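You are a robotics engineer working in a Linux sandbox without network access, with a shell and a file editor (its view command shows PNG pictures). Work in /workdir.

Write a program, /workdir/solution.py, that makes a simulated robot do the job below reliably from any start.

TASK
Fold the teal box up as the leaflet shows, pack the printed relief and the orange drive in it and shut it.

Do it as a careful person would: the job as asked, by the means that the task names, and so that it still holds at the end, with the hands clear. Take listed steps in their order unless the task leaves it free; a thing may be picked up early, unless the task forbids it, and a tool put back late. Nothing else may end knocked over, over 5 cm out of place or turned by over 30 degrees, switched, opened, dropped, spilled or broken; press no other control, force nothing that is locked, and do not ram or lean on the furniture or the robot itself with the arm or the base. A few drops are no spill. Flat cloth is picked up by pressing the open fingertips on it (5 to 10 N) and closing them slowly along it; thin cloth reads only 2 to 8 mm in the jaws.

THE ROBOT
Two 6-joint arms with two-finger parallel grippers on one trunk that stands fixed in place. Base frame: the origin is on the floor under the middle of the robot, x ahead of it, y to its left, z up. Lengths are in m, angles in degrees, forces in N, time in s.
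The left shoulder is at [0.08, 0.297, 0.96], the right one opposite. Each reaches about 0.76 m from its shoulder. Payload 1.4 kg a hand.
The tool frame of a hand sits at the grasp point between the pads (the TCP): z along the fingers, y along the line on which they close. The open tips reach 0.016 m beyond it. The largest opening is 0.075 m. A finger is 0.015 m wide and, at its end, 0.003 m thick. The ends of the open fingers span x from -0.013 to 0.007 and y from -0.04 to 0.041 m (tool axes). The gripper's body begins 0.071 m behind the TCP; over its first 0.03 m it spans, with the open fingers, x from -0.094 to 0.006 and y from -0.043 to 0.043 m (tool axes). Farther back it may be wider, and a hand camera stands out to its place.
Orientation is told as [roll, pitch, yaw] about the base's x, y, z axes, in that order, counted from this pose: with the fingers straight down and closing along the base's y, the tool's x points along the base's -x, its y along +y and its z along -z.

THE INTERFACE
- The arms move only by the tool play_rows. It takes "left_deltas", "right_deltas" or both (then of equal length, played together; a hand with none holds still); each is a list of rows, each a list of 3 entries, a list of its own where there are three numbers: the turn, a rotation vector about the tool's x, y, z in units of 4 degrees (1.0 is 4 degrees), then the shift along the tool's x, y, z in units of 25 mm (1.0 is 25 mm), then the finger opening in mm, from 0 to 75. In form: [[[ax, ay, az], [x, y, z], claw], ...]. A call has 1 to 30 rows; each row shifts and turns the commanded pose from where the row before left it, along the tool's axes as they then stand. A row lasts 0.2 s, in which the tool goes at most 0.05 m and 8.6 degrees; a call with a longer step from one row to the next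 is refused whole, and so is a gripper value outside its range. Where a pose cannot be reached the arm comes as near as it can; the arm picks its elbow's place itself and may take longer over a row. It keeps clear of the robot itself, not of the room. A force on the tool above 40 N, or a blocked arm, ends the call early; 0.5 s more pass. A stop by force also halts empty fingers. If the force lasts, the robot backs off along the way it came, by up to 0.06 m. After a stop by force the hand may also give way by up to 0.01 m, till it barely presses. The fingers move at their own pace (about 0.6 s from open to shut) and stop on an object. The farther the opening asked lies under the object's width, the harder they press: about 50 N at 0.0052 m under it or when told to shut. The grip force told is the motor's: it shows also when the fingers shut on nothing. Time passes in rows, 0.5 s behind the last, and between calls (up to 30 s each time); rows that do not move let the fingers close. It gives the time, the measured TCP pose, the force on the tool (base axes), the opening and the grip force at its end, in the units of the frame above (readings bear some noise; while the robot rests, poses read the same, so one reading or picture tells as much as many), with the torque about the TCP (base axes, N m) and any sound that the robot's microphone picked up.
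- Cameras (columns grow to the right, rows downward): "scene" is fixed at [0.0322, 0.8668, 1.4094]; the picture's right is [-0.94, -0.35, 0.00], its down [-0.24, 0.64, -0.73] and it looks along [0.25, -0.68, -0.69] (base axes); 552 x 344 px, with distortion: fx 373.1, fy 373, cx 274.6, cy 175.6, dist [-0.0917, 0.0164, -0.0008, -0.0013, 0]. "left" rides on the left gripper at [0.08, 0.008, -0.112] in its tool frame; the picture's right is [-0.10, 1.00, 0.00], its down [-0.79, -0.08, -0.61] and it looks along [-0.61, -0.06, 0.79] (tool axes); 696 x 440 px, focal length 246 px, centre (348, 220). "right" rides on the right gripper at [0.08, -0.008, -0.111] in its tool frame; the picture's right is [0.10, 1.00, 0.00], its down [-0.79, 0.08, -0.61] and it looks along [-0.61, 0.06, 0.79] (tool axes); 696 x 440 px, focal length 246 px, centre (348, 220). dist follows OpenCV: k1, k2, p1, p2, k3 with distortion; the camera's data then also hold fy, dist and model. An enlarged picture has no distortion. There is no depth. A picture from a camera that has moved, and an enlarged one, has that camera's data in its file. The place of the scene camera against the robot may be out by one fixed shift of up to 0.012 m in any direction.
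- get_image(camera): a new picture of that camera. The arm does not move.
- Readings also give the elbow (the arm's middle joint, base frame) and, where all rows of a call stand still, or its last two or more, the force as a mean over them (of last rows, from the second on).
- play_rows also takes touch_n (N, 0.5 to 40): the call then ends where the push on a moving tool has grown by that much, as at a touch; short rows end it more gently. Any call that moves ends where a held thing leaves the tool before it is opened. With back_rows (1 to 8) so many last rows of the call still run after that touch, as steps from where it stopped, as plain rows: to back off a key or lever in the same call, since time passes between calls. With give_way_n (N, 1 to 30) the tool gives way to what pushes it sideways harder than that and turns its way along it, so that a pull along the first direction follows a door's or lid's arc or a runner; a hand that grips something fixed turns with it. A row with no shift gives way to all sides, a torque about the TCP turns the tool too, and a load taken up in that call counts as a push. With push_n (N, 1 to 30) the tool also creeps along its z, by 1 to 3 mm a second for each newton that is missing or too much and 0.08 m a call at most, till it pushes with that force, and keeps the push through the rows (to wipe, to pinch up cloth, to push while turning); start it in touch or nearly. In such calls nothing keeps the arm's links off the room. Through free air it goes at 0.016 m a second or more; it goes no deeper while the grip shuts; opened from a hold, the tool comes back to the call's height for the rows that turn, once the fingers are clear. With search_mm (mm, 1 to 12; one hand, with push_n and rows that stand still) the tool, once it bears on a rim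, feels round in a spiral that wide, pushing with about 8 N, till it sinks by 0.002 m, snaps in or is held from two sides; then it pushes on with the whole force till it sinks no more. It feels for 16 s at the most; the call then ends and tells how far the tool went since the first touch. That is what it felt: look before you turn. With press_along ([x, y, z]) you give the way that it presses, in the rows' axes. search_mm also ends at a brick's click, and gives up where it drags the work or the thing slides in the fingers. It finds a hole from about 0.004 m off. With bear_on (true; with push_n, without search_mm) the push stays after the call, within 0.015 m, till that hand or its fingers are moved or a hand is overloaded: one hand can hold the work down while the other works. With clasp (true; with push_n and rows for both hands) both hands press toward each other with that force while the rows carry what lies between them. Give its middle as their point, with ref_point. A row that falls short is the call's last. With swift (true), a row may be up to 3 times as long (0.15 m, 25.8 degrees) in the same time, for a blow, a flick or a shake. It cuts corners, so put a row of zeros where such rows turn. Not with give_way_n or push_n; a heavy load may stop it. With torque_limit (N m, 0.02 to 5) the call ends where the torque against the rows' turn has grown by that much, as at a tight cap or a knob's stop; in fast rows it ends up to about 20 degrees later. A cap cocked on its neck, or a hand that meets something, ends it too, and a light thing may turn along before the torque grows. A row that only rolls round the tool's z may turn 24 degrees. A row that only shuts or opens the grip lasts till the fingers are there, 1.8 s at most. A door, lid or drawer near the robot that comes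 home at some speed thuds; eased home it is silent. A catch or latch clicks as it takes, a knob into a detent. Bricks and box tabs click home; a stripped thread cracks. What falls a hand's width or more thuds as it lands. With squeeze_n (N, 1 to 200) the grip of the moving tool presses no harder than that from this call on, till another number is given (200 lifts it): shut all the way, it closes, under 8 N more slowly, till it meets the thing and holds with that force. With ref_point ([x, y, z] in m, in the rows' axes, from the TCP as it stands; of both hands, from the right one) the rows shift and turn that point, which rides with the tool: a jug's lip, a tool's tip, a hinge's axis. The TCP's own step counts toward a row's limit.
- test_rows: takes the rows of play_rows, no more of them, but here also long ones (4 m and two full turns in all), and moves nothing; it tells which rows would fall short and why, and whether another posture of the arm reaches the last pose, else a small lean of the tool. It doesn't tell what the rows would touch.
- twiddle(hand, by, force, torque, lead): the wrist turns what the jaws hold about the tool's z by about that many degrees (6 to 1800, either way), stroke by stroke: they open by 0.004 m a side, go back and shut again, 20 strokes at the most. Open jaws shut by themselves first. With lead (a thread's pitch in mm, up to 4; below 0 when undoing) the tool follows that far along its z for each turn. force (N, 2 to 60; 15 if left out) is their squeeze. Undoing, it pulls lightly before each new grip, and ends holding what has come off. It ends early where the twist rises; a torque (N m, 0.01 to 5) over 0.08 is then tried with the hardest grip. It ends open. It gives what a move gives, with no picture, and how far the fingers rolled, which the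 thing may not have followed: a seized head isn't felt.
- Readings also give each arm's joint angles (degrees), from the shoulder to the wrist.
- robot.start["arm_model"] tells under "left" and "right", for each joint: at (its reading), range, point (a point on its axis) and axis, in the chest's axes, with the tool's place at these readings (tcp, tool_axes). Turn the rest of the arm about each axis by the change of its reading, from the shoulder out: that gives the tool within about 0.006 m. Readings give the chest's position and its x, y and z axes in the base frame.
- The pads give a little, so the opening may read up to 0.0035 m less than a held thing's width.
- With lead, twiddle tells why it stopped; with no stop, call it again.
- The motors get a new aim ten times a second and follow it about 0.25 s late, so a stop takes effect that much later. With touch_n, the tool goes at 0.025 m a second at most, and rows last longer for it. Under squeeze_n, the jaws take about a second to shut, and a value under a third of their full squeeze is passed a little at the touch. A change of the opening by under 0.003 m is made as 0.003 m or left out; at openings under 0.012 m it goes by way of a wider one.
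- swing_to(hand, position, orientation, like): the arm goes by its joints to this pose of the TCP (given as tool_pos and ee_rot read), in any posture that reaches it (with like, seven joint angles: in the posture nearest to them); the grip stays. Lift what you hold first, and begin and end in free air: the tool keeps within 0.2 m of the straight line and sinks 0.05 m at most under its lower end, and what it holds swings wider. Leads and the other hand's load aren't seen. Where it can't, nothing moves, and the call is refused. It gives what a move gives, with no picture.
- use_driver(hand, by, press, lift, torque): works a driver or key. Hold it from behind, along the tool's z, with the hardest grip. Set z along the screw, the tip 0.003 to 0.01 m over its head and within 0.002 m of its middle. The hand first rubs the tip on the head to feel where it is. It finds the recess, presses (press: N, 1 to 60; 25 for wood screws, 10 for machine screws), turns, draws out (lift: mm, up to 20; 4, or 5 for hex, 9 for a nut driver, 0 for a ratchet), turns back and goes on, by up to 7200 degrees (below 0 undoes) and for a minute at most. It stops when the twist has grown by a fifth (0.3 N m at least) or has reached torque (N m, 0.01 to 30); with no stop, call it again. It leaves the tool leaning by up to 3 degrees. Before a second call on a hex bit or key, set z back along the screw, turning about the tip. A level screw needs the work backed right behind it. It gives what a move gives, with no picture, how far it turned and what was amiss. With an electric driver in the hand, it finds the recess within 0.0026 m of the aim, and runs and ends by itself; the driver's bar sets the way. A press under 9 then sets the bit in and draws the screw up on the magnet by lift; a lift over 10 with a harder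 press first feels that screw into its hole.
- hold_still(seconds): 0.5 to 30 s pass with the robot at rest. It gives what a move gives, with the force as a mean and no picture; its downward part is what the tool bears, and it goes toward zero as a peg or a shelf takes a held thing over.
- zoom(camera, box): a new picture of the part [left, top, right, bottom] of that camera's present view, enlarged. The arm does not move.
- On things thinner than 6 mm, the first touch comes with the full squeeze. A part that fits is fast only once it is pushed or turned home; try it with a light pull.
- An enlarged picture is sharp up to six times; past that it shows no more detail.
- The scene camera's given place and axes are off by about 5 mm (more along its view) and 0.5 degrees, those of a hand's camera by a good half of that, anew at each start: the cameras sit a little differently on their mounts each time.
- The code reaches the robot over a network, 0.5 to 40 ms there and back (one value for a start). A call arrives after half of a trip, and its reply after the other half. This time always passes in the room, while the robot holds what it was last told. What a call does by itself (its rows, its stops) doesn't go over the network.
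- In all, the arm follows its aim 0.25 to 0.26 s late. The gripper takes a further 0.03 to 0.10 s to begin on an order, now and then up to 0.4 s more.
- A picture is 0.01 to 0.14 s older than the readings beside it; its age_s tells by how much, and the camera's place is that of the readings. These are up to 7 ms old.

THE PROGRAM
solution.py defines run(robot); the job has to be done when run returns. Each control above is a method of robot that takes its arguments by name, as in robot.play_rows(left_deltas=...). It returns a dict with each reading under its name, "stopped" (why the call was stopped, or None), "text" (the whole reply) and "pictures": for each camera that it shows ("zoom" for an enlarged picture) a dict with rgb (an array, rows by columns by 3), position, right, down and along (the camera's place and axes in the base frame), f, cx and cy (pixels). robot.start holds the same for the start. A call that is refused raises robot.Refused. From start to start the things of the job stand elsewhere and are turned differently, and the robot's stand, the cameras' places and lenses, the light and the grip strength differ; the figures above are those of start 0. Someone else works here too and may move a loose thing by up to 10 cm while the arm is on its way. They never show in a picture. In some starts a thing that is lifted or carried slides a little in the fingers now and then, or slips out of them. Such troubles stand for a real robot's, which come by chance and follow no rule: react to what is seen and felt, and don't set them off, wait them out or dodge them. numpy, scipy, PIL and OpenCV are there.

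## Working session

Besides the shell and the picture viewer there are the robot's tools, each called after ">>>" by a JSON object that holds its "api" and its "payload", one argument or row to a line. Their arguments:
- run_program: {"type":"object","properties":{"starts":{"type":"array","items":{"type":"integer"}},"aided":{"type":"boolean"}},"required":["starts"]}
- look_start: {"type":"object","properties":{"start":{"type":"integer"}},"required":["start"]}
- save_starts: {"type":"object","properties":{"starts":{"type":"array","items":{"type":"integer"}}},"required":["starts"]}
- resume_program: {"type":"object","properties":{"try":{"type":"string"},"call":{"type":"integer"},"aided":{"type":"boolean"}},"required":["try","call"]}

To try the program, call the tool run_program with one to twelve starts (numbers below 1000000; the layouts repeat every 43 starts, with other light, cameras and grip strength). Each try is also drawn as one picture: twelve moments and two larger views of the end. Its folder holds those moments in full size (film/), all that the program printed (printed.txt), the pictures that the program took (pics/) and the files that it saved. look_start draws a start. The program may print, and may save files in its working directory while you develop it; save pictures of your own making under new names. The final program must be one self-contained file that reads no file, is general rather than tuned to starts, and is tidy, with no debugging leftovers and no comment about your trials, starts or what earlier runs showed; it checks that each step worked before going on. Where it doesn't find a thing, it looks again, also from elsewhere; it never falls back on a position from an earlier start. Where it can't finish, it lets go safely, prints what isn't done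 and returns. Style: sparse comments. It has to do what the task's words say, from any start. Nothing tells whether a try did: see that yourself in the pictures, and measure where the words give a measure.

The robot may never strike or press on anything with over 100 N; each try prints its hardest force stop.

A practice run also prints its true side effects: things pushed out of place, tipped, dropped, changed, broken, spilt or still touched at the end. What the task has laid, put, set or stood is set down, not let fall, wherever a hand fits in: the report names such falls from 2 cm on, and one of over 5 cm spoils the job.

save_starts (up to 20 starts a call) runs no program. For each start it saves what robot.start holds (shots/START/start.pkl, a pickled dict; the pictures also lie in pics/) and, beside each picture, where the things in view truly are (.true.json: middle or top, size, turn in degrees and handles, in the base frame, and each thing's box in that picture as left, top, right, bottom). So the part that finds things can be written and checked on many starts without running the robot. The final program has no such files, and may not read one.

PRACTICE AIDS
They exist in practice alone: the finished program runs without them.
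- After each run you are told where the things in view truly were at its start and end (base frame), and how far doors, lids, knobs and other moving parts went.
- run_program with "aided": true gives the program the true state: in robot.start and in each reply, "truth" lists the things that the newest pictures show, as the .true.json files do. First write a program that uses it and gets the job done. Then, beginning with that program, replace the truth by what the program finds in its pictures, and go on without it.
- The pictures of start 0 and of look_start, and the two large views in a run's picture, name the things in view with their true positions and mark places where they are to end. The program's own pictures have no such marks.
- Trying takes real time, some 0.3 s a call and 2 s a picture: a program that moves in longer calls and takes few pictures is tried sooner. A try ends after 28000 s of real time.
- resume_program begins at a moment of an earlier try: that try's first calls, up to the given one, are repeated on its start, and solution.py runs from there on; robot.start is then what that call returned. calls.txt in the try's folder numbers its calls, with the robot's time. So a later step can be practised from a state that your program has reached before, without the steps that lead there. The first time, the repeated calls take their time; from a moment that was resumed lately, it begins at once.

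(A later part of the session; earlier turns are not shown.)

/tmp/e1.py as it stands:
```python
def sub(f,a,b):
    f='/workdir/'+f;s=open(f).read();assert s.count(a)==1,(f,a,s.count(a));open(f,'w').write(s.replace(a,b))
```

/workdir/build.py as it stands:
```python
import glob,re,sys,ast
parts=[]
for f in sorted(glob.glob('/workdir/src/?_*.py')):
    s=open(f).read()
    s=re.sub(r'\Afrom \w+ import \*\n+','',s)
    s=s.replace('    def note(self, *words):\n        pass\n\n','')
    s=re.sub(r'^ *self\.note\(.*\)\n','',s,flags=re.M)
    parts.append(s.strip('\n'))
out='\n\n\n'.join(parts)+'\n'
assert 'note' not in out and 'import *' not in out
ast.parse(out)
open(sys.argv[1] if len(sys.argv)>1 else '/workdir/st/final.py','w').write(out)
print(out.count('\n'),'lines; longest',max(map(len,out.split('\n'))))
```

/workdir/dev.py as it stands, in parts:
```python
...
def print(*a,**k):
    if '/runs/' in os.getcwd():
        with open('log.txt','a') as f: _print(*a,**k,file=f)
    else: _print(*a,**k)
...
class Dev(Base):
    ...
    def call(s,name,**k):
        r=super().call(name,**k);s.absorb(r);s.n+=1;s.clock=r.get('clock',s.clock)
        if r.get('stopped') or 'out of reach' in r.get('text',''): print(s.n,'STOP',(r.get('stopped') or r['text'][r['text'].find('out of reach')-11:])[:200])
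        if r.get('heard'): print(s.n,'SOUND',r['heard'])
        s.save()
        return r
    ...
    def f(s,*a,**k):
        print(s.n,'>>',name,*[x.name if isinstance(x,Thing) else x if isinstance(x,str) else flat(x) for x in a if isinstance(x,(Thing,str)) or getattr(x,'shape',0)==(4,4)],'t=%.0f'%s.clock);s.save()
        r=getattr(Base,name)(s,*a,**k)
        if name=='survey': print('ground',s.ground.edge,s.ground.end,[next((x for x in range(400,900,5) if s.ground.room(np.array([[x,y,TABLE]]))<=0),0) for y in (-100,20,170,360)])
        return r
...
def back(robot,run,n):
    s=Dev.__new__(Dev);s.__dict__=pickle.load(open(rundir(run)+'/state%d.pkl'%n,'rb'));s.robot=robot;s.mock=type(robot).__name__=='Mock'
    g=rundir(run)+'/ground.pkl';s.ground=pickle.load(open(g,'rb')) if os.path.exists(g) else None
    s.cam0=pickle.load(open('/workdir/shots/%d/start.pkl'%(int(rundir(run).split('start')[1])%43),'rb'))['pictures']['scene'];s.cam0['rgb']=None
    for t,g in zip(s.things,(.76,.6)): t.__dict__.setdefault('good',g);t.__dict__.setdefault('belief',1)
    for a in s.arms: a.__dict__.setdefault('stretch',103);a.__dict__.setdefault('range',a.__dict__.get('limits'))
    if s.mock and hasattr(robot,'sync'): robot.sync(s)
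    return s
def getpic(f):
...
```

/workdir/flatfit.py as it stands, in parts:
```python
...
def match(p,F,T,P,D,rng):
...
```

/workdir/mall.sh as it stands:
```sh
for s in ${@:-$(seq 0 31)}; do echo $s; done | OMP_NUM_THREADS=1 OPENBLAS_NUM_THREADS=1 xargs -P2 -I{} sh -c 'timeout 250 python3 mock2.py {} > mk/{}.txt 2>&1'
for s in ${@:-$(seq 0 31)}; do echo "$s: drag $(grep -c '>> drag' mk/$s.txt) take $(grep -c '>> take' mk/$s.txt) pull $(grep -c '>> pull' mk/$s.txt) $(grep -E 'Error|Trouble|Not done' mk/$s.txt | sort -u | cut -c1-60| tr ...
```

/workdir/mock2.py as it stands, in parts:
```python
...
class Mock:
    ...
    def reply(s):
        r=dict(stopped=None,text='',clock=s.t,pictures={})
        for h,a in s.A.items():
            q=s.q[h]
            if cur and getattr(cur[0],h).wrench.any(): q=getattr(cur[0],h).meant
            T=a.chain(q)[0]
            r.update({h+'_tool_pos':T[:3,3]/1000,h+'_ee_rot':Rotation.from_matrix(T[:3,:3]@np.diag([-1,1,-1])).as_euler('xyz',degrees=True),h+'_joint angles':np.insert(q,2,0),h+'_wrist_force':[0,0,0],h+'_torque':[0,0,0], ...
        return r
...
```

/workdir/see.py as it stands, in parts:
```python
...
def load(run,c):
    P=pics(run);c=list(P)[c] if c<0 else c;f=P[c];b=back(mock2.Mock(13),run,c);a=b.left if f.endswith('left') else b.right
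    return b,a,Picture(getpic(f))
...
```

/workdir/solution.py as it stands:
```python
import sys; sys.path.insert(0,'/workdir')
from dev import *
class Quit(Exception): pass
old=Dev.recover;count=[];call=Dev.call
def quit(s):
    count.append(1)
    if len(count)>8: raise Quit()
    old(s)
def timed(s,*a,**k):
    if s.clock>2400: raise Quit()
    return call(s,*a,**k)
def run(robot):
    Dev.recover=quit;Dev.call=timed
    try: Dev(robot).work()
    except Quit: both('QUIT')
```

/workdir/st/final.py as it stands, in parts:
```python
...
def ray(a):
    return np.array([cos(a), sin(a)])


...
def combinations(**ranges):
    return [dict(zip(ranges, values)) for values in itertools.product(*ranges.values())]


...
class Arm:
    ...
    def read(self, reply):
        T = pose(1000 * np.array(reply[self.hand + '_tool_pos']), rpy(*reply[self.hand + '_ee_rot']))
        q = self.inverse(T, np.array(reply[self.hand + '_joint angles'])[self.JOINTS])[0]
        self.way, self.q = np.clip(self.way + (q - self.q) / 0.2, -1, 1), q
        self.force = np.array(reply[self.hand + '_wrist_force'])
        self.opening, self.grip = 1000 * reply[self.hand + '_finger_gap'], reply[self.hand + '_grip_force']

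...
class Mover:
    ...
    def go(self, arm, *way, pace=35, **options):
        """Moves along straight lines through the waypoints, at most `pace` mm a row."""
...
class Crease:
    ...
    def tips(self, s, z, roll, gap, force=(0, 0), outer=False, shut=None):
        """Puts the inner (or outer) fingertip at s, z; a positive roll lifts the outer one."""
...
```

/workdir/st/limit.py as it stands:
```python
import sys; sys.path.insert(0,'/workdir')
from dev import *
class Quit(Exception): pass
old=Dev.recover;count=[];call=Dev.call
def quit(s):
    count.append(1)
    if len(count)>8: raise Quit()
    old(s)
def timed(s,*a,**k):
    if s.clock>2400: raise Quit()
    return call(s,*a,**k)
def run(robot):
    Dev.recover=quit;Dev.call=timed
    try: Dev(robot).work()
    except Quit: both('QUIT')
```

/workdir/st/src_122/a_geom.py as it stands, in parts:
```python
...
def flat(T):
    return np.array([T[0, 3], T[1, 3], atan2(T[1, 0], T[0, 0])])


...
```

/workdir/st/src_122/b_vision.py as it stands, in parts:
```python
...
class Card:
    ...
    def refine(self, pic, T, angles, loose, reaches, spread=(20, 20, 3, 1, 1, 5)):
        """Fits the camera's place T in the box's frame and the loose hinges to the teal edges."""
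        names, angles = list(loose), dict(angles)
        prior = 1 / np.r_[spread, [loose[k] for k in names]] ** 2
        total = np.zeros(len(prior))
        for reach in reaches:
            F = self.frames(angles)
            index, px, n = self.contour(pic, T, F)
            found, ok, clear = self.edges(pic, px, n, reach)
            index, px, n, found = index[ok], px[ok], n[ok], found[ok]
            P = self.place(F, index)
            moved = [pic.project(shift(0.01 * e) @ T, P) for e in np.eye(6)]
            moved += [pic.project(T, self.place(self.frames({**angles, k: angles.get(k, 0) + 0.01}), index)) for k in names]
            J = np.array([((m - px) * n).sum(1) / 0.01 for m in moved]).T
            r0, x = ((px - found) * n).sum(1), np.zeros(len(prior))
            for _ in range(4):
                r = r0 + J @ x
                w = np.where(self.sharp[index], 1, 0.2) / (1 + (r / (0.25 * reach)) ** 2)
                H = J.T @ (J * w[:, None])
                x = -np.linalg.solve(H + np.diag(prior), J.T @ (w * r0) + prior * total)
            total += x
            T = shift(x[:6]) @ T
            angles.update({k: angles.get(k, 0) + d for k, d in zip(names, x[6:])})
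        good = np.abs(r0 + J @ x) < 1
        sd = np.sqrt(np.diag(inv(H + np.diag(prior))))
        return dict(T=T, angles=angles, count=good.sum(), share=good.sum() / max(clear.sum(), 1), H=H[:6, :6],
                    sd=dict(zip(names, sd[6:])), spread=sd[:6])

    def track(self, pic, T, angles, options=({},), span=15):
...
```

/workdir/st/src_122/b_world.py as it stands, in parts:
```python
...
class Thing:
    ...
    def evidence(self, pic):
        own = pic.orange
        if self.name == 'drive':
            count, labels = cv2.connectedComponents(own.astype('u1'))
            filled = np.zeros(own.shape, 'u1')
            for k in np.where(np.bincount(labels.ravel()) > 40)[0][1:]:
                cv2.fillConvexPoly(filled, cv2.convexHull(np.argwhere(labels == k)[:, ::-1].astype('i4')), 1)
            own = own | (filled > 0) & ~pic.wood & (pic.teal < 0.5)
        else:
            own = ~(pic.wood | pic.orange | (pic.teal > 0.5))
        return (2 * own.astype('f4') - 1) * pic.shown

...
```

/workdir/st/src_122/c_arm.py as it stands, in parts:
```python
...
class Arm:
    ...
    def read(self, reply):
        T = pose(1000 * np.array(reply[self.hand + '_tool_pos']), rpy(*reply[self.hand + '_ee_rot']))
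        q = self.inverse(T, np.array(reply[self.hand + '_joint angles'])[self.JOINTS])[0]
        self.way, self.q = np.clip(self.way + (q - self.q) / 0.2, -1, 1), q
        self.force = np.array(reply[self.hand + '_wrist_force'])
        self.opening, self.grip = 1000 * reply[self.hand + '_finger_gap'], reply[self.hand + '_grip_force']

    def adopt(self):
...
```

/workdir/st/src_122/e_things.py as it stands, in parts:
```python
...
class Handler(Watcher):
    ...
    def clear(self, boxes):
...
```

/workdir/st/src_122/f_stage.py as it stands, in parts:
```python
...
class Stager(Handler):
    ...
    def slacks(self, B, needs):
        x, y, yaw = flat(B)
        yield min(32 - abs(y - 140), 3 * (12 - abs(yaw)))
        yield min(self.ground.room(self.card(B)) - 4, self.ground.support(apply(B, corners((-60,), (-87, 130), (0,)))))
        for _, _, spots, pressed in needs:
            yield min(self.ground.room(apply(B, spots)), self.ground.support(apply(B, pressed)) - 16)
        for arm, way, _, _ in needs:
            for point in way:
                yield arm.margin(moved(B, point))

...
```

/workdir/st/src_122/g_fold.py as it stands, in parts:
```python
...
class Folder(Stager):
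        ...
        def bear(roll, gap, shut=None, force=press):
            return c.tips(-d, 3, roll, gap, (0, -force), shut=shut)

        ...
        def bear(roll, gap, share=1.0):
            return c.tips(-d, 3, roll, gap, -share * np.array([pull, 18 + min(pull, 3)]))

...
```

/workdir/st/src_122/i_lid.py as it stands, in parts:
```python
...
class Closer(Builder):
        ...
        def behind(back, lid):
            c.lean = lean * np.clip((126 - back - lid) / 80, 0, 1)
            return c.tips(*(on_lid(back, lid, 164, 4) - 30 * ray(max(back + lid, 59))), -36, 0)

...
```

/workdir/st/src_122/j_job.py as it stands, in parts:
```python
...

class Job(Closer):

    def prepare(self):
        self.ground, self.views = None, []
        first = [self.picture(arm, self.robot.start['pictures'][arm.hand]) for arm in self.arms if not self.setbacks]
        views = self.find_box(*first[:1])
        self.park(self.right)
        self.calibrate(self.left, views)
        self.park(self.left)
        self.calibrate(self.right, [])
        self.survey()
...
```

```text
truly, parts that move: teal box left side turns from 90 (shut) to 0 (open) degrees: 0 at the start, 0 to 148.4 on the way, 89.8 at the end; teal box left front ear turns from 90 (shut) to 0 (open) degrees: -0 at the start, -28.1 to 147.6 on the way, 89.5 at the end; teal box left back ear turns from 90 (shut) to 0 (open) degrees: 0 at the start, -28.6 to 160.3 on the way, 89.3 at the end; teal box front wall turns from 90 (shut) to 0 (open) degrees: -0 at the start, -0.1 to 91 on the way, 89.4 at the end; teal box wall top turns from 90 (shut) to 0 (open) degrees: -0 at the start, -0 to 136.1 on the way, 94.7 at the end; teal box back wall turns from 90 (shut) to 0 (open) degrees: -0 at the start, -3.2 to 90.6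 on the way, 87.1 at the end; teal box inner wall turns from 90 (shut) to 0 (open) degrees: 0 at the start, -1.4 to 108.6 on the way, 85.9 at the end; teal box left lid wing turns from 90 (shut) to 0 (open) degrees: 0 at the start, 0 to 154.8 on the way, 91.4 at the end
The box is folded, packed and shut.

start 67: the program ran to its end; ended at 1221 s after 755 calls; force stops 0; side effects: none; picture: runs/122_start67/film.png
truly, at the start (base frame, m): teal box middle [0.565, 0.22, 0.741], turned 43.0 degrees; printed relief middle [0.424, -0.19, 0.752], turned 96.0 degrees; teal box inside top [0.564, 0.221, 0.743], turned 43.0 degrees; orange drive middle [0.553, -0.088, 0.749], turned 99.0 degrees; teal box lid flap middle [0.355, 0.447, 0.741], turned to 0.0 degrees (shut 90.0, open 0.0); teal box left lid wing middle [0.351, 0.314, 0.741], turned to 0.0 degrees (shut 90.0, open 0.0); teal box lid middle [0.422, 0.375, 0.741], turned to 0.0 degrees (shut 90.0, open 0.0); teal box right lid wing middle [0.488, 0.441, 0.741], turned to 0.0 degrees (shut 90.0, open 0.0); teal box left back ear middle [0.417, 0.229, 0.741], turned to 0.0 degrees (shut 90.0, open 0.0); teal box back wall middle [0.492, 0.299, 0.741], turned to -0.0 degrees (shut 90.0, open 0.0); teal box right back ear middle [0.568, 0.369, 0.741], turned to 0.0 degrees (shut 90.0, open 0.0)
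truly, at the end (base frame, m): teal box middle [0.395, 0.118, 0.741], turned 0.0 degrees; printed relief middle [0.36, 0.124, 0.755], turned 91.0 degrees; teal box inside top [0.395, 0.119, 0.743], turned 0.0 degrees; orange drive middle [0.426, 0.121, 0.752], turned 91.0 degrees; teal box left back ear middle [0.337, 0.201, 0.763], turned to 89.3 degrees (shut 90.0, open 0.0); teal box back wall middle [0.394, 0.205, 0.763], turned to 87.1 degrees (shut 90.0, open 0.0); teal box right back ear middle [0.452, 0.202, 0.763], turned to 89.3 degrees (shut 90.0, open 0.0); teal box left lid wing middle [0.319, 0.122, 0.768], turned to 93.3 degrees (shut 90.0, open 0.0); teal box lid middle [0.395, 0.125, 0.784], turned to 93.1 degrees (shut 90.0, open 0.0); teal box left side middle [0.313, 0.117, 0.763], turned to 89.3 degrees (shut 90.0, open 0.0); teal box right lid wing middle [0.47, 0.122, 0.768], turned to 97.1 degrees (shut 90.0, open 0.0); teal box right side middle [0.477, 0.118, 0.763], turned to 89.3 degrees (shut 90.0, open 0.0); teal box lid flap middle [0.395, 0.042, 0.767], turned to 86.1 degrees (shut 90.0, open 0.0); teal box wall top middle [0.395, 0.034, 0.784], turned to 91.6 degrees (shut 90.0, open 0.0); teal box left front ear middle [0.341, 0.034, 0.763], turned to 89.5 degrees (shut 90.0, open 0.0); teal box inner wall middle [0.395, 0.038, 0.763], turned to 87.7 degrees (shut 90.0, open 0.0)
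truly, parts that move: teal box lid flap turns from 90 (shut) to 0 (open) degrees: 0 at the start, 0 to 101.4 on the way, 86.1 at the end; teal box left lid wing turns from 90 (shut) to 0 (open) degrees: 0 at the start, 0 to 158 on the way, 93.3 at the end; teal box lid turns from 90 (shut) to 0 (open) degrees: 0 at the start, -1.3 to 93.1 on the way, 93.1 at the end; teal box right lid wing turns from 90 (shut) to 0 (open) degrees: 0 at the start, 0 to 164.7 on the way, 97.1 at the end; teal box left back ear turns from 90 (shut) to 0 (open) degrees: 0 at the start, -21.7 to 160.2 on the way, 89.3 at the end; teal box back wall turns from 90 (shut) to 0 (open) degrees: -0 at the start, -0.7 to 90.6 on the way, 87.1 at the end; teal box right back ear turns from 90 (shut) to 0 (open) degrees: 0 at the start, -27.8 to 155.4 on the way, 89.3 at the end; teal box left side turns from 90 (shut) to 0 (open) degrees: 0 at the start, -0.1 to 145.7 on the way, 89.3 at the end
Trouble: the box has slid away
The box is folded, packed and shut.

start 61: the program ran to its end; ended at 1261 s after 784 calls; force stops 0; side effects: none; picture: runs/122_start61/film.png
truly, at the start (base frame, m): teal box middle [0.468, 0.146, 0.741], turned 19.0 degrees; printed relief middle [0.338, -0.216, 0.752], turned 2.0 degrees; teal box inside top [0.468, 0.148, 0.743], turned 19.0 degrees; orange drive middle [0.648, -0.136, 0.749], turned -53.0 degrees; teal box left back ear middle [0.337, 0.215, 0.741], turned to 0.0 degrees (shut 90.0, open 0.0); teal box left side middle [0.371, 0.113, 0.741], turned to 0.0 degrees (shut 90.0, open 0.0); teal box back wall middle [0.434, 0.249, 0.741], turned to -0.0 degrees (shut 90.0, open 0.0); teal box left lid wing middle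 [0.312, 0.319, 0.741], turned to 0.0 degrees (shut 90.0, open 0.0); teal box lid middle [0.401, 0.346, 0.741], turned to 0.0 degrees (shut 90.0, open 0.0); teal box left front ear middle [0.406, 0.009, 0.741], turned to -0.0 degrees (shut 90.0, open 0.0); teal box right back ear middle [0.532, 0.281, 0.741], turned to 0.0 degrees (shut 90.0, open 0.0); teal box front wall middle [0.503, 0.043, 0.741], turned to -0.0 degrees (shut 90.0, open 0.0); teal box right side middle [0.566, 0.179, 0.741], turned to 0.0 degrees (shut 90.0, open 0.0); teal box inner wall middle [0.519, -0.003, 0.741], turned to 0.0 degrees (shut 90.0, open 0.0); teal box right lid wing middle [0.489, 0.379, 0.741], turned to 0.0 degrees (shut 90.0, open 0.0); teal box wall top middle [0.511, 0.02, 0.741], turned to -0.0 degrees (shut 90.0, open 0.0)
truly, at the end (base frame, m): teal box middle [0.388, 0.118, 0.741], turned 0.0 degrees; printed relief middle [0.421, 0.126, 0.755], turned 90.0 degrees; teal box inside top [0.388, 0.12, 0.743], turned 0.0 degrees; orange drive middle [0.354, 0.126, 0.752], turned 91.0 degrees; teal box left back ear middle [0.33, 0.201, 0.763], turned to 89.3 degrees (shut 90.0, open 0.0); teal box back wall middle [0.387, 0.206, 0.763], turned to 87.1 degrees (shut 90.0, open 0.0); teal box right back ear middle [0.445, 0.202, 0.763], turned to 89.3 degrees (shut 90.0, open 0.0); teal box lid middle [0.388, 0.125, 0.784], turned to 93.1 degrees (shut 90.0, open 0.0); teal box left lid wing middle [0.311, 0.122, 0.768], turned to 89.9 degrees (shut 90.0, open 0.0); teal box left side middle [0.306, 0.117, 0.763], turned to 89.2 degrees (shut 90.0, open 0.0); teal box right lid wing middle [0.464, 0.123, 0.768], turned to 94.5 degrees (shut 90.0, open 0.0); teal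 box right side middle [0.47, 0.118, 0.763], turned to 89.2 degrees (shut 90.0, open 0.0); teal box lid flap middle [0.388, 0.043, 0.767], turned to 86.3 degrees (shut 90.0, open 0.0); teal box wall top middle [0.388, 0.034, 0.784], turned to 91.0 degrees (shut 90.0, open 0.0); teal box left front ear middle [0.334, 0.034, 0.763], turned to 89.5 degrees (shut 90.0, open 0.0); teal box inner wall middle [0.388, 0.038, 0.763], turned to 88.1 degrees (shut 90.0, open 0.0)
truly, parts that move: teal box left back ear turns from 90 (shut) to 0 (open) degrees: 0 at the start, -12.3 to 153.1 on the way, 89.3 at the end; teal box left side turns from 90 (shut) to 0 (open) degrees: 0 at the start, 0 to 141.9 on the way, 89.2 at the end; teal box back wall turns from 90 (shut) to 0 (open) degrees: -0 at the start, -0.4 to 90.6 on the way, 87.1 at the end; teal box left lid wing turns from 90 (shut) to 0 (open) degrees: 0 at the start, 0 to 151.8 on the way, 89.9 at the end; teal box lid turns from 90 (shut) to 0 (open) degrees: 0 at the start, -1.4 to 93.1 on the way, 93.1 at the end; teal box left front ear turns from 90 (shut) to 0 (open) degrees: -0 at the start, -12 to 147.3 on the way, 89.5 at the end; teal box right back ear turns from 90 (shut) to 0 (open) degrees: 0 at the start, -6.6 to 155 on the way, 89.3 at the end; teal box front wall turns from 90 (shut) to 0 (open) degrees: -0 at the start, -0.2 to 92 on the way, 89.3 at the end
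The box is folded, packed and shut.

start 63: the program ran to its end; ended at 1094 s after 682 calls; force stops 0; side effects: none; picture: runs/122_start63/film.png
truly, at the start (base frame, m): teal box middle [0.424, 0.122, 0.741], turned 11.0 degrees; printed relief middle [0.537, -0.167, 0.752], turned -105.0 degrees; teal box inside top [0.424, 0.124, 0.743], turned 11.0 degrees; orange drive middle [0.697, -0.128, 0.749], turned -67.0 degrees; teal box lid flap middle [0.367, 0.427, 0.741], turned to 0.0 degrees (shut 90.0, open 0.0); teal box left lid wing middle [0.293, 0.316, 0.741], turned to 0.0 degrees (shut 90.0, open 0.0); teal box lid middle [0.385, 0.33, 0.741], turned to 0.0 degrees (shut 90.0, open 0.0); teal box right lid wing middle [0.477, 0.35, 0.741], turned to 0.0 degrees (shut 90.0, open 0.0); teal box left back ear middle [0.303, 0.209, 0.741], turned to 0.0 degrees (shut 90.0, open 0.0); teal box back wall middle [0.404, 0.229, 0.741], turned to -0.0 degrees (shut 90.0, open 0.0); teal box right back ear middle [0.505, 0.247, 0.741], turned to 0.0 degrees (shut 90.0, open 0.0); teal box left side middle [0.322, 0.104, 0.741], turned to 0.0 degrees (shut 90.0, open 0.0)
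truly, at the end (base frame, m): teal box middle [0.397, 0.129, 0.741], turned 3.0 degrees; printed relief middle [0.432, 0.136, 0.755], turned -86.0 degrees; teal box inside top [0.397, 0.131, 0.743], turned 3.0 degrees; orange drive middle [0.361, 0.128, 0.752], turned 93.0 degrees; teal box left back ear middle [0.335, 0.209, 0.763], turned to 89.3 degrees (shut 90.0, open 0.0); teal box back wall middle [0.392, 0.217, 0.763], turned to 87.1 degrees (shut 90.0, open 0.0); teal box right back ear middle [0.45, 0.216, 0.763], turned to 89.3 degrees (shut 90.0, open 0.0); teal box left lid wing middle [0.321, 0.129, 0.768], turned to 92.4 degrees (shut 90.0, open 0.0); teal box lid middle [0.397, 0.136, 0.784], turned to 93.0 degrees (shut 90.0, open 0.0); teal box left side middle [0.316, 0.124, 0.763], turned to 89.2 degrees (shut 90.0, open 0.0); teal box right lid wing middle [0.472, 0.138, 0.768], turned to 96.6 degrees (shut 90.0, open 0.0); teal box right side middle [0.479, 0.134, 0.763], turned to 89.2 degrees (shut 90.0, open 0.0); teal box lid flap middle [0.401, 0.054, 0.767], turned to 86.3 degrees (shut 90.0, open 0.0); teal box wall top middle [0.402, 0.046, 0.784], turned to 91.2 degrees (shut 90.0, open 0.0); teal box left front ear middle [0.347, 0.043, 0.763], turned to 89.5 degrees (shut 90.0, open 0.0); teal box inner wall middle [0.402, 0.049, 0.763], turned to 88.0 degrees (shut 90.0, open 0.0)
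truly, parts that move: teal box lid flap turns from 90 (shut) to 0 (open) degrees: 0 at the start, 0 to 104.3 on the way, 86.3 at the end; teal box left lid wing turns from 90 (shut) to 0 (open) degrees: 0 at the start, 0 to 156.2 on the way, 92.4 at the end; teal box lid turns from 90 (shut) to 0 (open) degrees: 0 at the start, -1.2 to 93 on the way, 93 at the end; teal box right lid wing turns from 90 (shut) to 0 (open) degrees: 0 at the start, 0 to 163.5 on the way, 96.6 at the end; teal box left back ear turns from 90 (shut) to 0 (open) degrees: 0 at the start, -20.8 to 157.6 on the way, 89.3 at the end; teal box back wall turns from 90 (shut) to 0 (open) degrees: -0 at the start, -0.4 to 90.6 on the way, 87.1 at the end; teal box right back ear turns from 90 (shut) to 0 (open) degrees: 0 at the start, -10 to 152.1 on the way, 89.3 at the end; teal box left side turns from 90 (shut) to 0 (open) degrees: 0 at the start, 0 to 145.3 on the way, 89.2 at the end
The box is folded, packed and shut.
```

```bash
cd /workdir
for s in 27 50 59 67; do echo "== $s"; grep -B3 -A4 -E "^Trouble" runs/122_start$s/log.txt | cut -c1-150; done; grep -H -E "^[0-9]+ (tuck|down|pressed) " runs/122_start*/log.txt | cut -c1-100 | sed 's/runs.122_start//; s/.log.txt//; s/out.*F/F/'
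python3 - <<'E'
import ast,re,collections
s=open('/workdir/st/final.py').read();t=ast.parse(s)
words=collections.Counter(re.findall(r'\w+',s))
for n in ast.walk(t):
    if isinstance(n,(ast.FunctionDef,ast.ClassDef)) and words[n.name]<2: print('unused def',n.name)
    if isinstance(n,ast.FunctionDef):
        loads={x.id for x in ast.walk(n) if isinstance(x,ast.Name) and isinstance(x.ctx,ast.Load)}
        for x in {x.id for x in ast.walk(n) if isinstance(x,ast.Name) and isinstance(x.ctx,ast.Store)}|{a.arg for a in n.args.args}:
            if x not in loads and x not in('_','self'): print('unused var',n.name,x)
st={x.attr for x in ast.walk(t) if isinstance(x,ast.Attribute) and isinstance(x.ctx,ast.Store)};ld={x.attr for x in ast.walk(t) if isinstance(x,ast.Attribute) and isinstance(x.ctx,ast.Load)}
print('attrs',st-ld)
print([k for k in ('sd','spread','H','count','share') if "['%s']"%k not in s])
E
grep -n "#" st/final.py
```

```text
== 27
140 crush in [-68.2   4.4] out [-35.    8.8] F [ 3.5 -0.7  9.8] gap 33.5 4 s+=105
141 held in [-69.2   4.3] out [-36.    8.5] F [ 3.6 -0.3 12.2] gap 33.5 4 s+=102
150 look l 168 0.64 [379.2 142.   -5.8] [12.2  3.   0.2] s+=80/80
Trouble: the box has slid away
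150 >> recover t=233
160 look l 258 0.85 [377.9 144.4  -5.7] [10.9  5.4  0.3] 
160 >> fold_sides t=250
160 >> drag [420. 140.   0.] t=250
--
509 sq in [-35.2   4.8] out [33.1  4.1] F [ 0.   0.8 22.2] gap 68.3 12 w+=26
510 roll in [-33.5   2. ] out [ 6.6 24.4] F [ 2.5 -1.4 12.4] gap 45.9 4 w+=82
511 STOP stopped in row 7 (left hand): the arm was blocked (hand on something outside); the commanded pose is now the measured one
Trouble: a move was cut short: stopped in row 7 (left hand): the arm was blocked (hand on something outside); the commanded pose is now the measured o
511 >> recover t=820
521 look l 201 0.73 [409.5 140.3   6.1] [10.5  4.3  1.1] w+=24/41
521 >> crease_lid t=834
523 >> raise_flap wing+ t=836
== 50
404 roll in [-20.1   3.8] out [32.2 31.1] F [ 0.6 -1.6 21.8] gap 59.0 4 fro=44
409 look l 257 0.70 [381.3 141.6  -0.7] [-18.7  -0.4   0.3] fro=42/19 top=85/82
415 STOP stopped in row 9 (left hand): the force on the tool passed its limit at 40 N (the readings are from after the stop); the commanded pose is no
Trouble: a move was cut short: stopped in row 9 (left hand): the force on the tool passed its limit at 40 N (the readings are from after the stop); th
415 >> recover t=689
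424 look l 235 0.76 [381.4 149.8  -0.8] [-17.6   0.8   0.2] fro=41/17
424 >> build_front t=702
430 spy relief 0.95 1.00 [ 400. -134.   10.] [-18.   2.   0.]
== 59
117 crush in [-63.9   4.6] out [-31.1   9.7] F [ 4.1 -0.6 15.8] gap 33.2 3 s+=129
118 held in [-64.3   4.6] out [-31.5   9.6] F [ 4.  -0.6 15.8] gap 33.2 3 
123 look l 168 0.91 [282.2 149.4  -4.7] [-14.8  -1.6  -0.7] s+=82/81
Trouble: the box has slid away
123 >> recover t=188
132 look l 240 0.97 [282.1 151.5  -4.5] [-14.9   0.5  -0.5] 
132 >> fold_sides t=204
132 >> drag [360. 140.   0.] t=204
--
713 >> take drive [ 410.  -306.7  121. ] t=1140
717 spy drive 0.90 1.00 [ 410. -304.  120.] [-6. -5. -1.]
722 STOP stopped in row 5 (right hand): the held thing left the tool; the commanded pose is now the measured one
Trouble: a move was cut short: stopped in row 5 (right hand): the held thing left the tool; the commanded pose is now the measured one
722 >> recover t=1152
731 look l 242 0.83 [358.8 144.6   1.7] [-14.2   1.6   0.7] 
731 >> pack t=1164
735 look l 207 0.84 [357.8 144.4   1.5] [-15.2   1.4   0.5] 
== 67
143 crush in [-64.7   3.1] out [-34.6   7.3] F [ 3.4 -1.  15.4] gap 30.4 1 s+=100
144 held in [-65.1   3.1] out [-35.    7.3] F [ 2.9 -1.5 13.9] gap 30.4 2 
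151 look l 151 0.83 [361.5 145.8  -1.6] [-7.5  8.8  0.4] s+=77/77
Trouble: the box has slid away
151 >> recover t=224
160 look l 259 0.88 [360.6 144.4  -1.6] [-8.4  7.4  0.4] 
160 >> fold_sides t=240
160 >> drag [400. 140.   0.] t=240
26:692 tuck in [-35.  75.] F [-1.5 -1.6  2.9] gap 33.9 0 bac
26:693 pressed in [-26.4  50.7] F [-0.8 -0.5 10.5] gap 28.9 0 
27:784 tuck in [-38.4  76.3] F [ 0.3 -2.4  3.8] gap 35.1 0 l
27:785 pressed in [-32.4  50.9] F [ 0.9  1.4 10.6] gap 31.6 0 
28:681 tuck in [-34.3  74.7] F [-1.3 -2.1  3.1] gap 35.2 0 lid
28:682 pressed in [-28.9  48.8] F [0.5 0.9 9.1] gap 29.4 0 bac
29:680 tuck in [-37.3  72.8] F [ 0.5 -3.5  3.4] gap 34.4 0 b
29:681 pressed in [-33.9  49.3] F [-0.9 -0.3  9. ] gap 30.0 0 
30:695 tuck in [-39.4  72. ] F [ 1.3 -2.5  1.8] gap 35.0 0 b
30:696 pressed in [-29.9  47.3] F [0.6 1.3 9.9] gap 29.1 0 lid
31:709 tuck in [-37.1  72.4] F [-0.3 -2.6  4. ] gap 34.1 0 l
31:710 pressed in [-33.7  49.4] F [-0.4  0.  10.8] gap 30.1 0 
50:748 tuck in [-38.   74.5] F [ 0.2 -2.9  3.9] gap 33.8 0 l
50:749 pressed in [-33.6  53. ] F [0.  0.4 9.7] gap 31.7 0 inn
59:810 tuck in [-39.5  75.6] F [-0.5 -2.5  3.5] gap 35.1 0 b
59:811 pressed in [-30.8  50.7] F [-0.4  0.5 11.8] gap 28.9 0 
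61:773 tuck in [-39.3  73.3] F [-0.1 -3.   2.5] gap 33.9 0 b
61:774 pressed in [-32.   53.3] F [0.2 0.6 9.8] gap 29.0 0 lid
63:671 tuck in [-39.3  74.1] F [-0.1 -1.7  3.5] gap 35.4 0 f
63:672 pressed in [-33.   51.6] F [-0.2  0.3 12.1] gap 30.2 0 
64:859 tuck in [-35.4  72. ] F [ 0.1 -2.8  4.8] gap 33.8 0 b
64:860 pressed in [-35.5  49.9] F [ 0.2  0.1 10. ] gap 31.7 0 
67:744 tuck in [-38.2  73.3] F [-0.1 -4.   4.9] gap 33.8 0 f
67:745 pressed in [-33.4  51.1] F [-1.   1.2 10.8] gap 31.6 0 
unused def run
unused var evidence count
unused var slacks x
attrs {'force'}
['sd', 'spread']
715:            # Card that slips out from between the pads ends the call too, and takes the other hand's push away.
792:            # Beyond the table's edge, grey is the floor and not a part of the robot.
1204:                # Where the panels' corners meet, the table resists a twist least.
1284:        # The arm's springs pull less toward the robot than away from it.
1302:            # Squeezed hard, a flap with a second crease in it would buckle there.
1305:            # The card slid on the table.
1391:        # A flat flap can look slightly raised; if it is untouched, or a pinch has not helped, it counts as flat.
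1395:            # An edge tells little while it moves along the line of sight, or while the flap is seen edge on.
1501:            # The outer finger has to come down clear of the leaning inner wall.
1717:            # The flap has sprung back onto the front wall.
```

```bash
cd /workdir; cat > t_mv.py <<'E'
from dev import *
import re
for d in sorted(glob.glob('runs/12[02]_*')+glob.glob('runs/119_*')+glob.glob('runs/111_*')+glob.glob('runs/107_*')):
    last={};marks=[(int(l.split()[0]),l.split()[2]) for l in open(d+'/log.txt') if re.match(r'\d+ >> ',l)]
    ns=sorted(int(f.split('state')[1][:-4]) for f in glob.glob(d+'/state*.pkl'));out=[]
    for n in ns[::3]:
        try: t=pickle.load(open(d+'/state%d.pkl'%n,'rb'))['truth']
        except Exception: continue
        for k in ('teal box','printed relief','orange drive','leaflet'):
            if k in t:
                p=np.array(t[k]['centre'][:2])*1000
                if k in last and norm(p-last[k][0])>35:
                    between=[m for i,m in marks if last[k][1]-22<=i<=n]
                    if not set(between)&({'drag'} if k=='teal box' else {'put','pull','drag'}): out.append('%s %d-%d %.0f %s'%(k.split()[-1],last[k][1],n,norm(p-last[k][0]),[m for i,m in marks if i<=n][-1:]))
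                last[k]=p,n
    if out: print(d[5:],out[:4])
E
python3 t_mv.py; awk 'length>135{print FILENAME": "FNR": "length}' src/*.py | wc -l; awk 'length>125' src/*.py | wc -l
```

```text
107_start1 ["box 79-82 71 ['put']", "drive 784-787 502 ['take']"]
107_start10 ["relief 646-649 431 ['take']"]
107_start11 ["relief 574-577 309 ['take']"]
107_start12 ["relief 283-286 160 ['take']", "relief 724-727 348 ['take']", "drive 769-772 344 ['take']"]
107_start15 ["box 55-58 49 ['put']", "relief 697-700 360 ['take']", "drive 730-733 363 ['take']"]
107_start19 ["box 82-85 110 ['put']"]
107_start20 ["relief 790-793 312 ['take']", "drive 841-844 304 ['take']"]
107_start23 ["drive 694-697 436 ['take']", "relief 769-772 100 ['take']", "relief 796-799 457 ['take']"]
107_start6 ["box 70-73 103 ['put']", "relief 691-694 64 ['take']", "relief 715-718 309 ['take']"]
107_start9 ["box 82-85 51 ['put']"]
111_start12 ["relief 283-286 151 ['recover']", "relief 772-775 47 ['recover']", "relief 793-796 50 ['take']", "relief 820-823 256 ['take']"]
111_start19 ["box 79-82 111 ['put']", "drive 781-784 384 ['take']"]
111_start21 ["box 97-100 97 ['put']", "box 178-181 37 ['recover']"]
111_start22 ["drive 301-304 248 ['recover']"]
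111_start25 ["box 70-73 146 ['put']", "drive 661-664 367 ['take']", "box 703-706 282 ['pull']"]
111_start26 ["box 94-97 54 ['put']", "relief 697-700 343 ['take']"]
111_start27 ["relief 736-739 327 ['take']"]
111_start28 ["box 79-82 58 ['put']", "box 196-199 41 ['raise_flap']", "drive 694-697 342 ['take']", "relief 724-727 353 ['take']"]
111_start29 ["relief 592-595 77 ['take']"]
111_start30 ["relief 580-583 90 ['take']", "relief 604-607 261 ['take']", "drive 637-640 408 ['take']"]
111_start31 ["box 166-169 44 ['raise_flap']", "relief 580-583 47 ['take']"]
119_start0 ["box 55-58 87 ['put']", "drive 703-706 319 ['take']"]
119_start12 ["box 88-91 37 ['put']"]
119_start16 ["box 91-94 41 ['raise_flap']", "box 145-148 36 ['raise_flap']", "box 196-199 46 ['raise_flap']", "box 256-259 50 ['raise_flap']"]
119_start19 ["box 82-85 110 ['put']", "drive 721-724 376 ['take']"]
119_start2 ["box 61-64 76 ['put']", "drive 559-562 337 ['take']", "relief 589-592 353 ['take']"]
119_start21 ["box 97-100 104 ['put']", "box 148-151 36 ['raise_flap']"]
119_start22 ["drive 685-688 295 ['take']"]
119_start25 ["box 70-73 146 ['put']", "relief 700-703 359 ['take']"]
119_start3 ["drive 526-529 493 ['take']"]
119_start5 ["relief 706-709 357 ['take']"]
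119_start9 ["box 70-73 52 ['put']", "relief 637-640 364 ['take']"]
120_start1 ["box 79-82 73 ['put']", "relief 676-679 87 ['take']", "relief 700-703 439 ['take']", "drive 766-769 404 ['take']"]
120_start10 ["relief 658-661 405 ['take']", "drive 688-691 445 ['take']"]
120_start11 ["relief 640-643 291 ['take']"]
120_start16 ["drive 817-820 438 ['take']", "relief 868-871 340 ['take']"]
120_start17 ["box 70-73 81 ['put']"]
120_start21 ["box 97-100 102 ['put']", "relief 1006-1009 303 ['take']"]
120_start25 ["box 70-73 141 ['put']", "drive 691-694 370 ['take']"]
120_start3 ["drive 553-556 374 ['take']"]
120_start4 ["box 79-82 110 ['put']", "relief 607-610 70 ['take']", "drive 664-667 427 ['take']"]
120_start5 ["drive 580-583 592 ['take']"]
120_start7 ["drive 823-826 411 ['take']", "relief 853-856 125 ['take']"]
120_start8 ["box 70-73 99 ['put']", "relief 673-676 343 ['take']", "drive 706-709 305 ['take']"]
122_start26 ["box 70-73 57 ['put']", "relief 580-583 338 ['take']", "drive 634-637 341 ['take']"]
122_start27 ["box 139-142 40 ['raise_flap']", "relief 670-673 42 ['take']", "relief 694-697 372 ['take']"]
122_start28 ["box 79-82 69 ['put']", "drive 592-595 337 ['take']"]
122_start29 ["drive 625-628 420 ['take']"]
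122_start30 ["relief 607-610 360 ['take']", "drive 637-640 417 ['take']"]
122_start31 ["box 157-160 39 ['raise_flap']", "drive 652-655 303 ['take']"]
122_start50 ["relief 661-664 292 ['take']", "drive 691-694 336 ['take']"]
122_start59 ["drive 751-754 441 ['take']"]
122_start61 ["relief 643-646 37 ['take']", "relief 667-670 363 ['take']", "drive 715-718 340 ['take']"]
122_start63 ["drive 613-616 330 ['take']"]
122_start64 ["box 94-97 97 ['put']", "drive 742-745 54 ['take']", "drive 769-772 335 ['take']", "relief 799-802 329 ['take']"]
122_start67 ["box 70-73 135 ['put']", "box 142-145 39 ['raise_flap']", "relief 688-691 331 ['take']"]
11
33
```

```bash
cd /workdir; cat > /tmp/p.py <<'E'
exec(open('/tmp/e1.py').read())
sub('src/b_vision.py','''        sd = np.sqrt(np.diag(inv(H + np.diag(prior))))
        return dict(T=T, angles=angles, count=good.sum(), share=good.sum() / max(clear.sum(), 1), H=H[:6, :6],
                    sd=dict(zip(names, sd[6:])), spread=sd[:6])
''','''        return dict(T=T, angles=angles, count=good.sum(), share=good.sum() / max(clear.sum(), 1), H=H[:6, :6])
''')
sub('src/b_world.py',"count, labels = cv2.connectedComponents(own.astype('u1'))","labels = cv2.connectedComponents(own.astype('u1'))[1]")
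sub('src/f_stage.py',"x, y, yaw = flat(B)","_, y, yaw = flat(B)")
sub('src/c_arm.py','''        self.force = np.array(reply[self.hand + '_wrist_force'])
        self.opening, self.grip = 1000 * reply[self.hand + '_finger_gap'], reply[self.hand + '_grip_force']
''','''        self.opening = 1000 * reply[self.hand + '_finger_gap']
''')
sub('dev.py',"        if r.get('stopped') or 'out of reach'","        for a in s.arms:\n            if a.hand+'_wrist_force' in r: a.force=np.array(r[a.hand+'_wrist_force']);a.grip=r[a.hand+'_grip_force']\n        if r.get('stopped') or 'out of reach'")
E
python3 /tmp/p.py; awk 'length>130{print FILENAME":"FNR": "$0}' src/*.py; grep -n "def bring" -A3 src/e_things.py | head -3; grep -n '"""' src/j_job.py src/i_lid.py src/h_front.py | wc -l
```

```text
src/b_vision.py:273:         fits = [self.refine(pic, T, {**angles, **option}, {**loose, **dict.fromkeys(option, 5)}, (6, 4, 3, 2, 2)) for option in options]
src/b_world.py:31:         self.taken = np.uint8(~wood & (cv2.dilate(card, np.ones((3, 3), 'u1')) == 0) & (x > self.edge + 120) & (y > self.end + 30))
src/b_world.py:40:         self.field = self.CELL * (cv2.distanceTransform(1 - blocked, cv2.DIST_L2, 5) - cv2.distanceTransform(blocked, cv2.DIST_L2, 5))
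src/e_things.py:98:         picks = [(lean, T, gap) for gap in (75, 63) for lean in leans for T in self.grips(thing.pose, lean) if self.fits(thing, T, gap)]
src/e_things.py:99:         plan = next(((*pick, G) for Q in targets for pick in picks for G in self.grips(Q, pick[0]) if self.fits(thing, G, 52)), None)
src/e_things.py:135:         way = [pose([*P[:2, 3], G[2, 3] + height], rot(Z, atan2(-P[0, 1], P[1, 1])) @ tilt) for P in self.route(arm, raised(G, height))]
src/g_fold.py:10:         options = [self.facing(arm, apply(self.box, [u, v, height]), lean + k, 0, -roll * arm.side) for k in (0, -5, 5, -10, 10, -15, 15, -20)]
src/g_fold.py:25:         self.go(c.arm, *[c.tips(-d, 3, r, min(gap + wide, 75), (0, -force), shut=min(gap + wider, 75)) for r, wide, wider, force in way],
src/g_fold.py:55:             self.go(arm, *[c.tips(-d, 3, roll, arm.opening, (-1, -press), shut=length) for roll in (12, 12, 15, 18, 21, 24, 27)], squeeze_n=8)
src/g_fold.py:64:         """Bends a flap further: one tip bears on the box, d from the crease, the other pad gets under the edge, the hand rolls."""
src/g_fold.py:72:         self.go(arm, bear(-1, 75, force=0), bear(-1, 75, force=5), bear(-1, 75), *[bear(-1, gap, gap - 8)] * (4 if gap > 62 else 7), pace=2, squeeze_n=5)
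src/g_fold.py:125:         way = [c.tips(*([0, 1.5] + norm(reach) * ray(atan2(*reach[::-1]) + k)), roll, gap - k / 3, (-0.21 * press, -press), outer=True)
src/g_fold.py:179:                 self.overfold(c, length, angle, min(end + 4 * folds * flat_down, 170), min(seconds * (1 + folds), 25), crush, (3 + folds) * flat_down)
src/h_front.py:6:     return [0, 1.5] + 42.9 * ray(front) + 6.8 * ray(front + top) + r * ray(front + top + inner) + off * ray(front + top + inner - 90)
src/h_front.py:75:         for height, slope, force in ((26, min(78 + curl, 175), (-6, 0)), (24, 170, (-3, -3)), (20, 185, (-1, -6)), (16, 200, (-1, -7)),
src/i_lid.py:65:         self.go(c.arm, *[behind(*k) for k in ((22, 2), (30, 4), (42, 7), (54, 9), (66, 11), (78, 12), (90, 14), (91, 25), (91, 35))], pace=15)
src/i_lid.py:90:         self.go(stop.arm, raised(stop.arm.goal, 15), stop.tips(45, 100, -30, 0), stop.tips(35, 30, -12, 0), stop.tips(25, 6, -12, 0))
src/i_lid.py:92:         self.go(stop.arm, stop.tips(6, 5, -12, 0), stop.tips(6, -3, -12, 0), *[stop.tips(6, -2, -12, 0, (0, -k)) for k in (3, 8, 15)], pace=5)
src/i_lid.py:124:         self.go(stop.arm, stop.tips(8, 0, -12, 0), stop.tips(16, 5, -12, 0), stop.tips(50, 60, -12, 0), stop.tips(90, 130, -12, 0))
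src/i_lid.py:157:             self.look(right, combinations(back=[87], lid=(93, 88, 81), flap=[87]) + combinations(back=(78, 84, 89), lid=range(45, 79, 3), flap=flap)
131:    def bring(self, G, lean, height):
132-        """Carries the held thing level and low to above G."""
133-        arm, tilt = self.right, rpy(0, -lean, 0)
20
```

```bash
cd /workdir; python3 build.py st/before.py; cat > /tmp/p.py <<'E'
exec(open('/tmp/e1.py').read())
def brk(f,left,right,n): sub('src/'+f,left+' '+right,left+'\n'+' '*n+right)
brk('b_vision.py','(6, 4, 3, 2, 2))','for option in options]',16)
brk('b_world.py',"np.ones((3, 3), 'u1')) == 0)",'& (x > self.edge + 120)',30)
brk('b_world.py','(cv2.distanceTransform(1 - blocked, cv2.DIST_L2, 5)','- cv2.dist',34)
brk('e_things.py','for gap in (75, 63) for lean in leans','for T in',17)
brk('e_things.py','for Q in targets for pick in picks','for G in',21)
brk('e_things.py','@ tilt)','for P in self.route',15)
brk('g_fold.py','-roll * arm.side)','for k in (0, -5',19)
brk('g_fold.py','shut=min(gap + wider, 75))','for r, wide',25)
brk('g_fold.py','(-1, -press), shut=length)','for roll in (12, 12',27)
brk('g_fold.py','bear(-1, 75, force=5), bear(-1, 75),','*[bear',16)
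brk('g_fold.py','roll, gap - k / 3,','(-0.21',22)
brk('g_fold.py','min(seconds * (1 + folds), 25),','crush,',30)
brk('h_front.py','(20, 185, (-1, -6)),','(16, 200, (-1, -7)),',37)
sub('src/h_front.py','(16, 200, (-1, -7)),\n                                     (13','(16, 200, (-1, -7)), (13')
sub('src/h_front.py','''    return [0, 1.5] + 42.9 * ray(front) + 6.8 * ray(front + top) + r * ray(front + top + inner) + off * ray(front + top + inner - 90)
''','''    slope = front + top + inner
    return [0, 1.5] + 42.9 * ray(front) + 6.8 * ray(front + top) + r * ray(slope) + off * ray(slope - 90)
''')
sub('src/i_lid.py','''        self.go(c.arm, *[behind(*k) for k in ((22, 2), (30, 4), (42, 7), (54, 9), (66, 11), (78, 12), (90, 14), (91, 25), (91, 35))], pace=15)
''','''        rise = (22, 2), (30, 4), (42, 7), (54, 9), (66, 11), (78, 12), (90, 14), (91, 25), (91, 35)
        self.go(c.arm, *[behind(*k) for k in rise], pace=15)
''')
brk('i_lid.py','stop.tips(45, 100, -30, 0),','stop.tips(35',16)
brk('i_lid.py','stop.tips(6, -3, -12, 0),','*[stop',16)
sub('src/i_lid.py','''        self.go(stop.arm, stop.tips(8, 0, -12, 0), stop.tips(16, 5, -12, 0), stop.tips(50, 60, -12, 0), stop.tips(90, 130, -12, 0))
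''','''        self.go(stop.arm, *[stop.tips(s, z, -12, 0) for s, z in ((8, 0), (16, 5), (50, 60), (90, 130))])
''')
brk('i_lid.py','flap=[87])','+ combinations(back=(78',22)
sub('src/g_fold.py','"""Bends a flap further: one tip bears on the box, d from the crease, the other pad gets under the edge, the hand rolls."""','"""Bends a flap further: one tip bears on the box, d from the crease, and the hand rolls the other under the edge."""')
sub('src/j_job.py','class Job(Closer):\n','class Job(Closer):\n    """The leaflet\'s steps in their order; a step that goes wrong is taken up again from what is seen."""\n')
E
python3 /tmp/p.py; python3 build.py; diff <(python3 -c "import ast;print(ast.unparse(ast.parse(open('st/before.py').read())))") <(python3 -c "import ast;print(ast.unparse(ast.parse(open('st/final.py').read())))") | cut -c1-160; cp st/limit.py solution.py; sh mall.sh 3 17; grep -c "" st/final.py
```

```text
1907 lines; longest 153
1925 lines; longest 130
1231c1231
<         """Bends a flap further: one tip bears on the box, d from the crease, the other pad gets under the edge, the hand rolls."""
---
>         """Bends a flap further: one tip bears on the box, d from the crease, and the hand rolls the other under the edge."""
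1390c1390,1391
<     return [0, 1.5] + 42.9 * ray(front) + 6.8 * ray(front + top) + r * ray(front + top + inner) + off * ray(front + top + inner - 90)
---
>     slope = front + top + inner
>     return [0, 1.5] + 42.9 * ray(front) + 6.8 * ray(front + top) + r * ray(slope) + off * ray(slope - 90)
1570c1571,1572
<         self.go(c.arm, *[behind(*k) for k in ((22, 2), (30, 4), (42, 7), (54, 9), (66, 11), (78, 12), (90, 14), (91, 25), (91, 35))], pace=15)
---
>         rise = ((22, 2), (30, 4), (42, 7), (54, 9), (66, 11), (78, 12), (90, 14), (91, 25), (91, 35))
>         self.go(c.arm, *[behind(*k) for k in rise], pace=15)
1619c1621
<         self.go(stop.arm, stop.tips(8, 0, -12, 0), stop.tips(16, 5, -12, 0), stop.tips(50, 60, -12, 0), stop.tips(90, 130, -12, 0))
---
>         self.go(stop.arm, *[stop.tips(s, z, -12, 0) for s, z in ((8, 0), (16, 5), (50, 60), (90, 130))])
1655a1658
>     """The leaflet's steps in their order; a step that goes wrong is taken up again from what is seen."""
3: drag 2 take 2 pull 1  time 679 pics 39 cpu 11 tuck apart 21 358 r 362 77 853
17: drag 4 take 3 pull 1  time 736 pics 41 cpu 13 tuck apart 21 401 r 362 84 853
1925
```

```bash
cd /workdir; python3 - <<'E'
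import ast,collections
t=ast.parse(open('st/final.py').read());c=collections.Counter()
for n in t.body:
    if isinstance(n,(ast.FunctionDef,ast.ClassDef)): c[n.name]+=1
    if isinstance(n,ast.Assign):
        for x in ast.walk(n.targets[0]):
            if isinstance(x,ast.Name): c[x.id]+=1
print([k for k,v in c.items() if v>1],list(c))
E
grep -n -i -E "truth|open\(|pickle|workdir|sleep" st/final.py
sed -i "s#^top=importlib.import_module(\(.*\))\$#sys.path.append('/workdir/st');top=importlib.import_module(os.environ.get('TOP') or \1)#" dev.py; sed -n 4p dev.py; TOP=final sh mall.sh 8 20; cp -r src st/src_123; cp st/final.py solution.py; python3 -c "import runpy;print(runpy.run_path('solution.py')['run'])"
```

```text
[] ['TABLE', 'X', 'Y', 'Z', 'Trouble', 'sin', 'cos', 'atan2', 'ray', 'wrap', 'unit', 'rot', 'rotvec', 'pose', 'shift', 'unshift', 'apply', 'mix', 'planar', 'flat', 'raised', 'rpy', 'frame', 'sample', 'combinations', 'Picture', 'both', 'blank', 'Card', 'CARD', 'corners', 'Ground', 'Thing', 'Stopped', 'aim', 'moved', 'Arm', 'Mover', 'Watcher', 'Crease', 'Handler', 'Stager', 'Folder', 'on_front', 'Builder', 'on_lid', 'ahead', 'Closer', 'Job', 'run']
sys.path.append('/workdir/st');top=importlib.import_module(os.environ.get('TOP') or sorted(os.path.basename(f)[:-3] for f in glob.glob('/workdir/src/?_*.py'))[-1])
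8: drag 5 take 3 pull 0  time 724 pics 42 cpu 10 tuck apart 21 402 r 362 84 853
20: drag 1 take 2 pull 1  time 656 pics 38 cpu 10 tuck apart 21 350 r 362 84 853
<function run at 0x7ff9e757c180>
```

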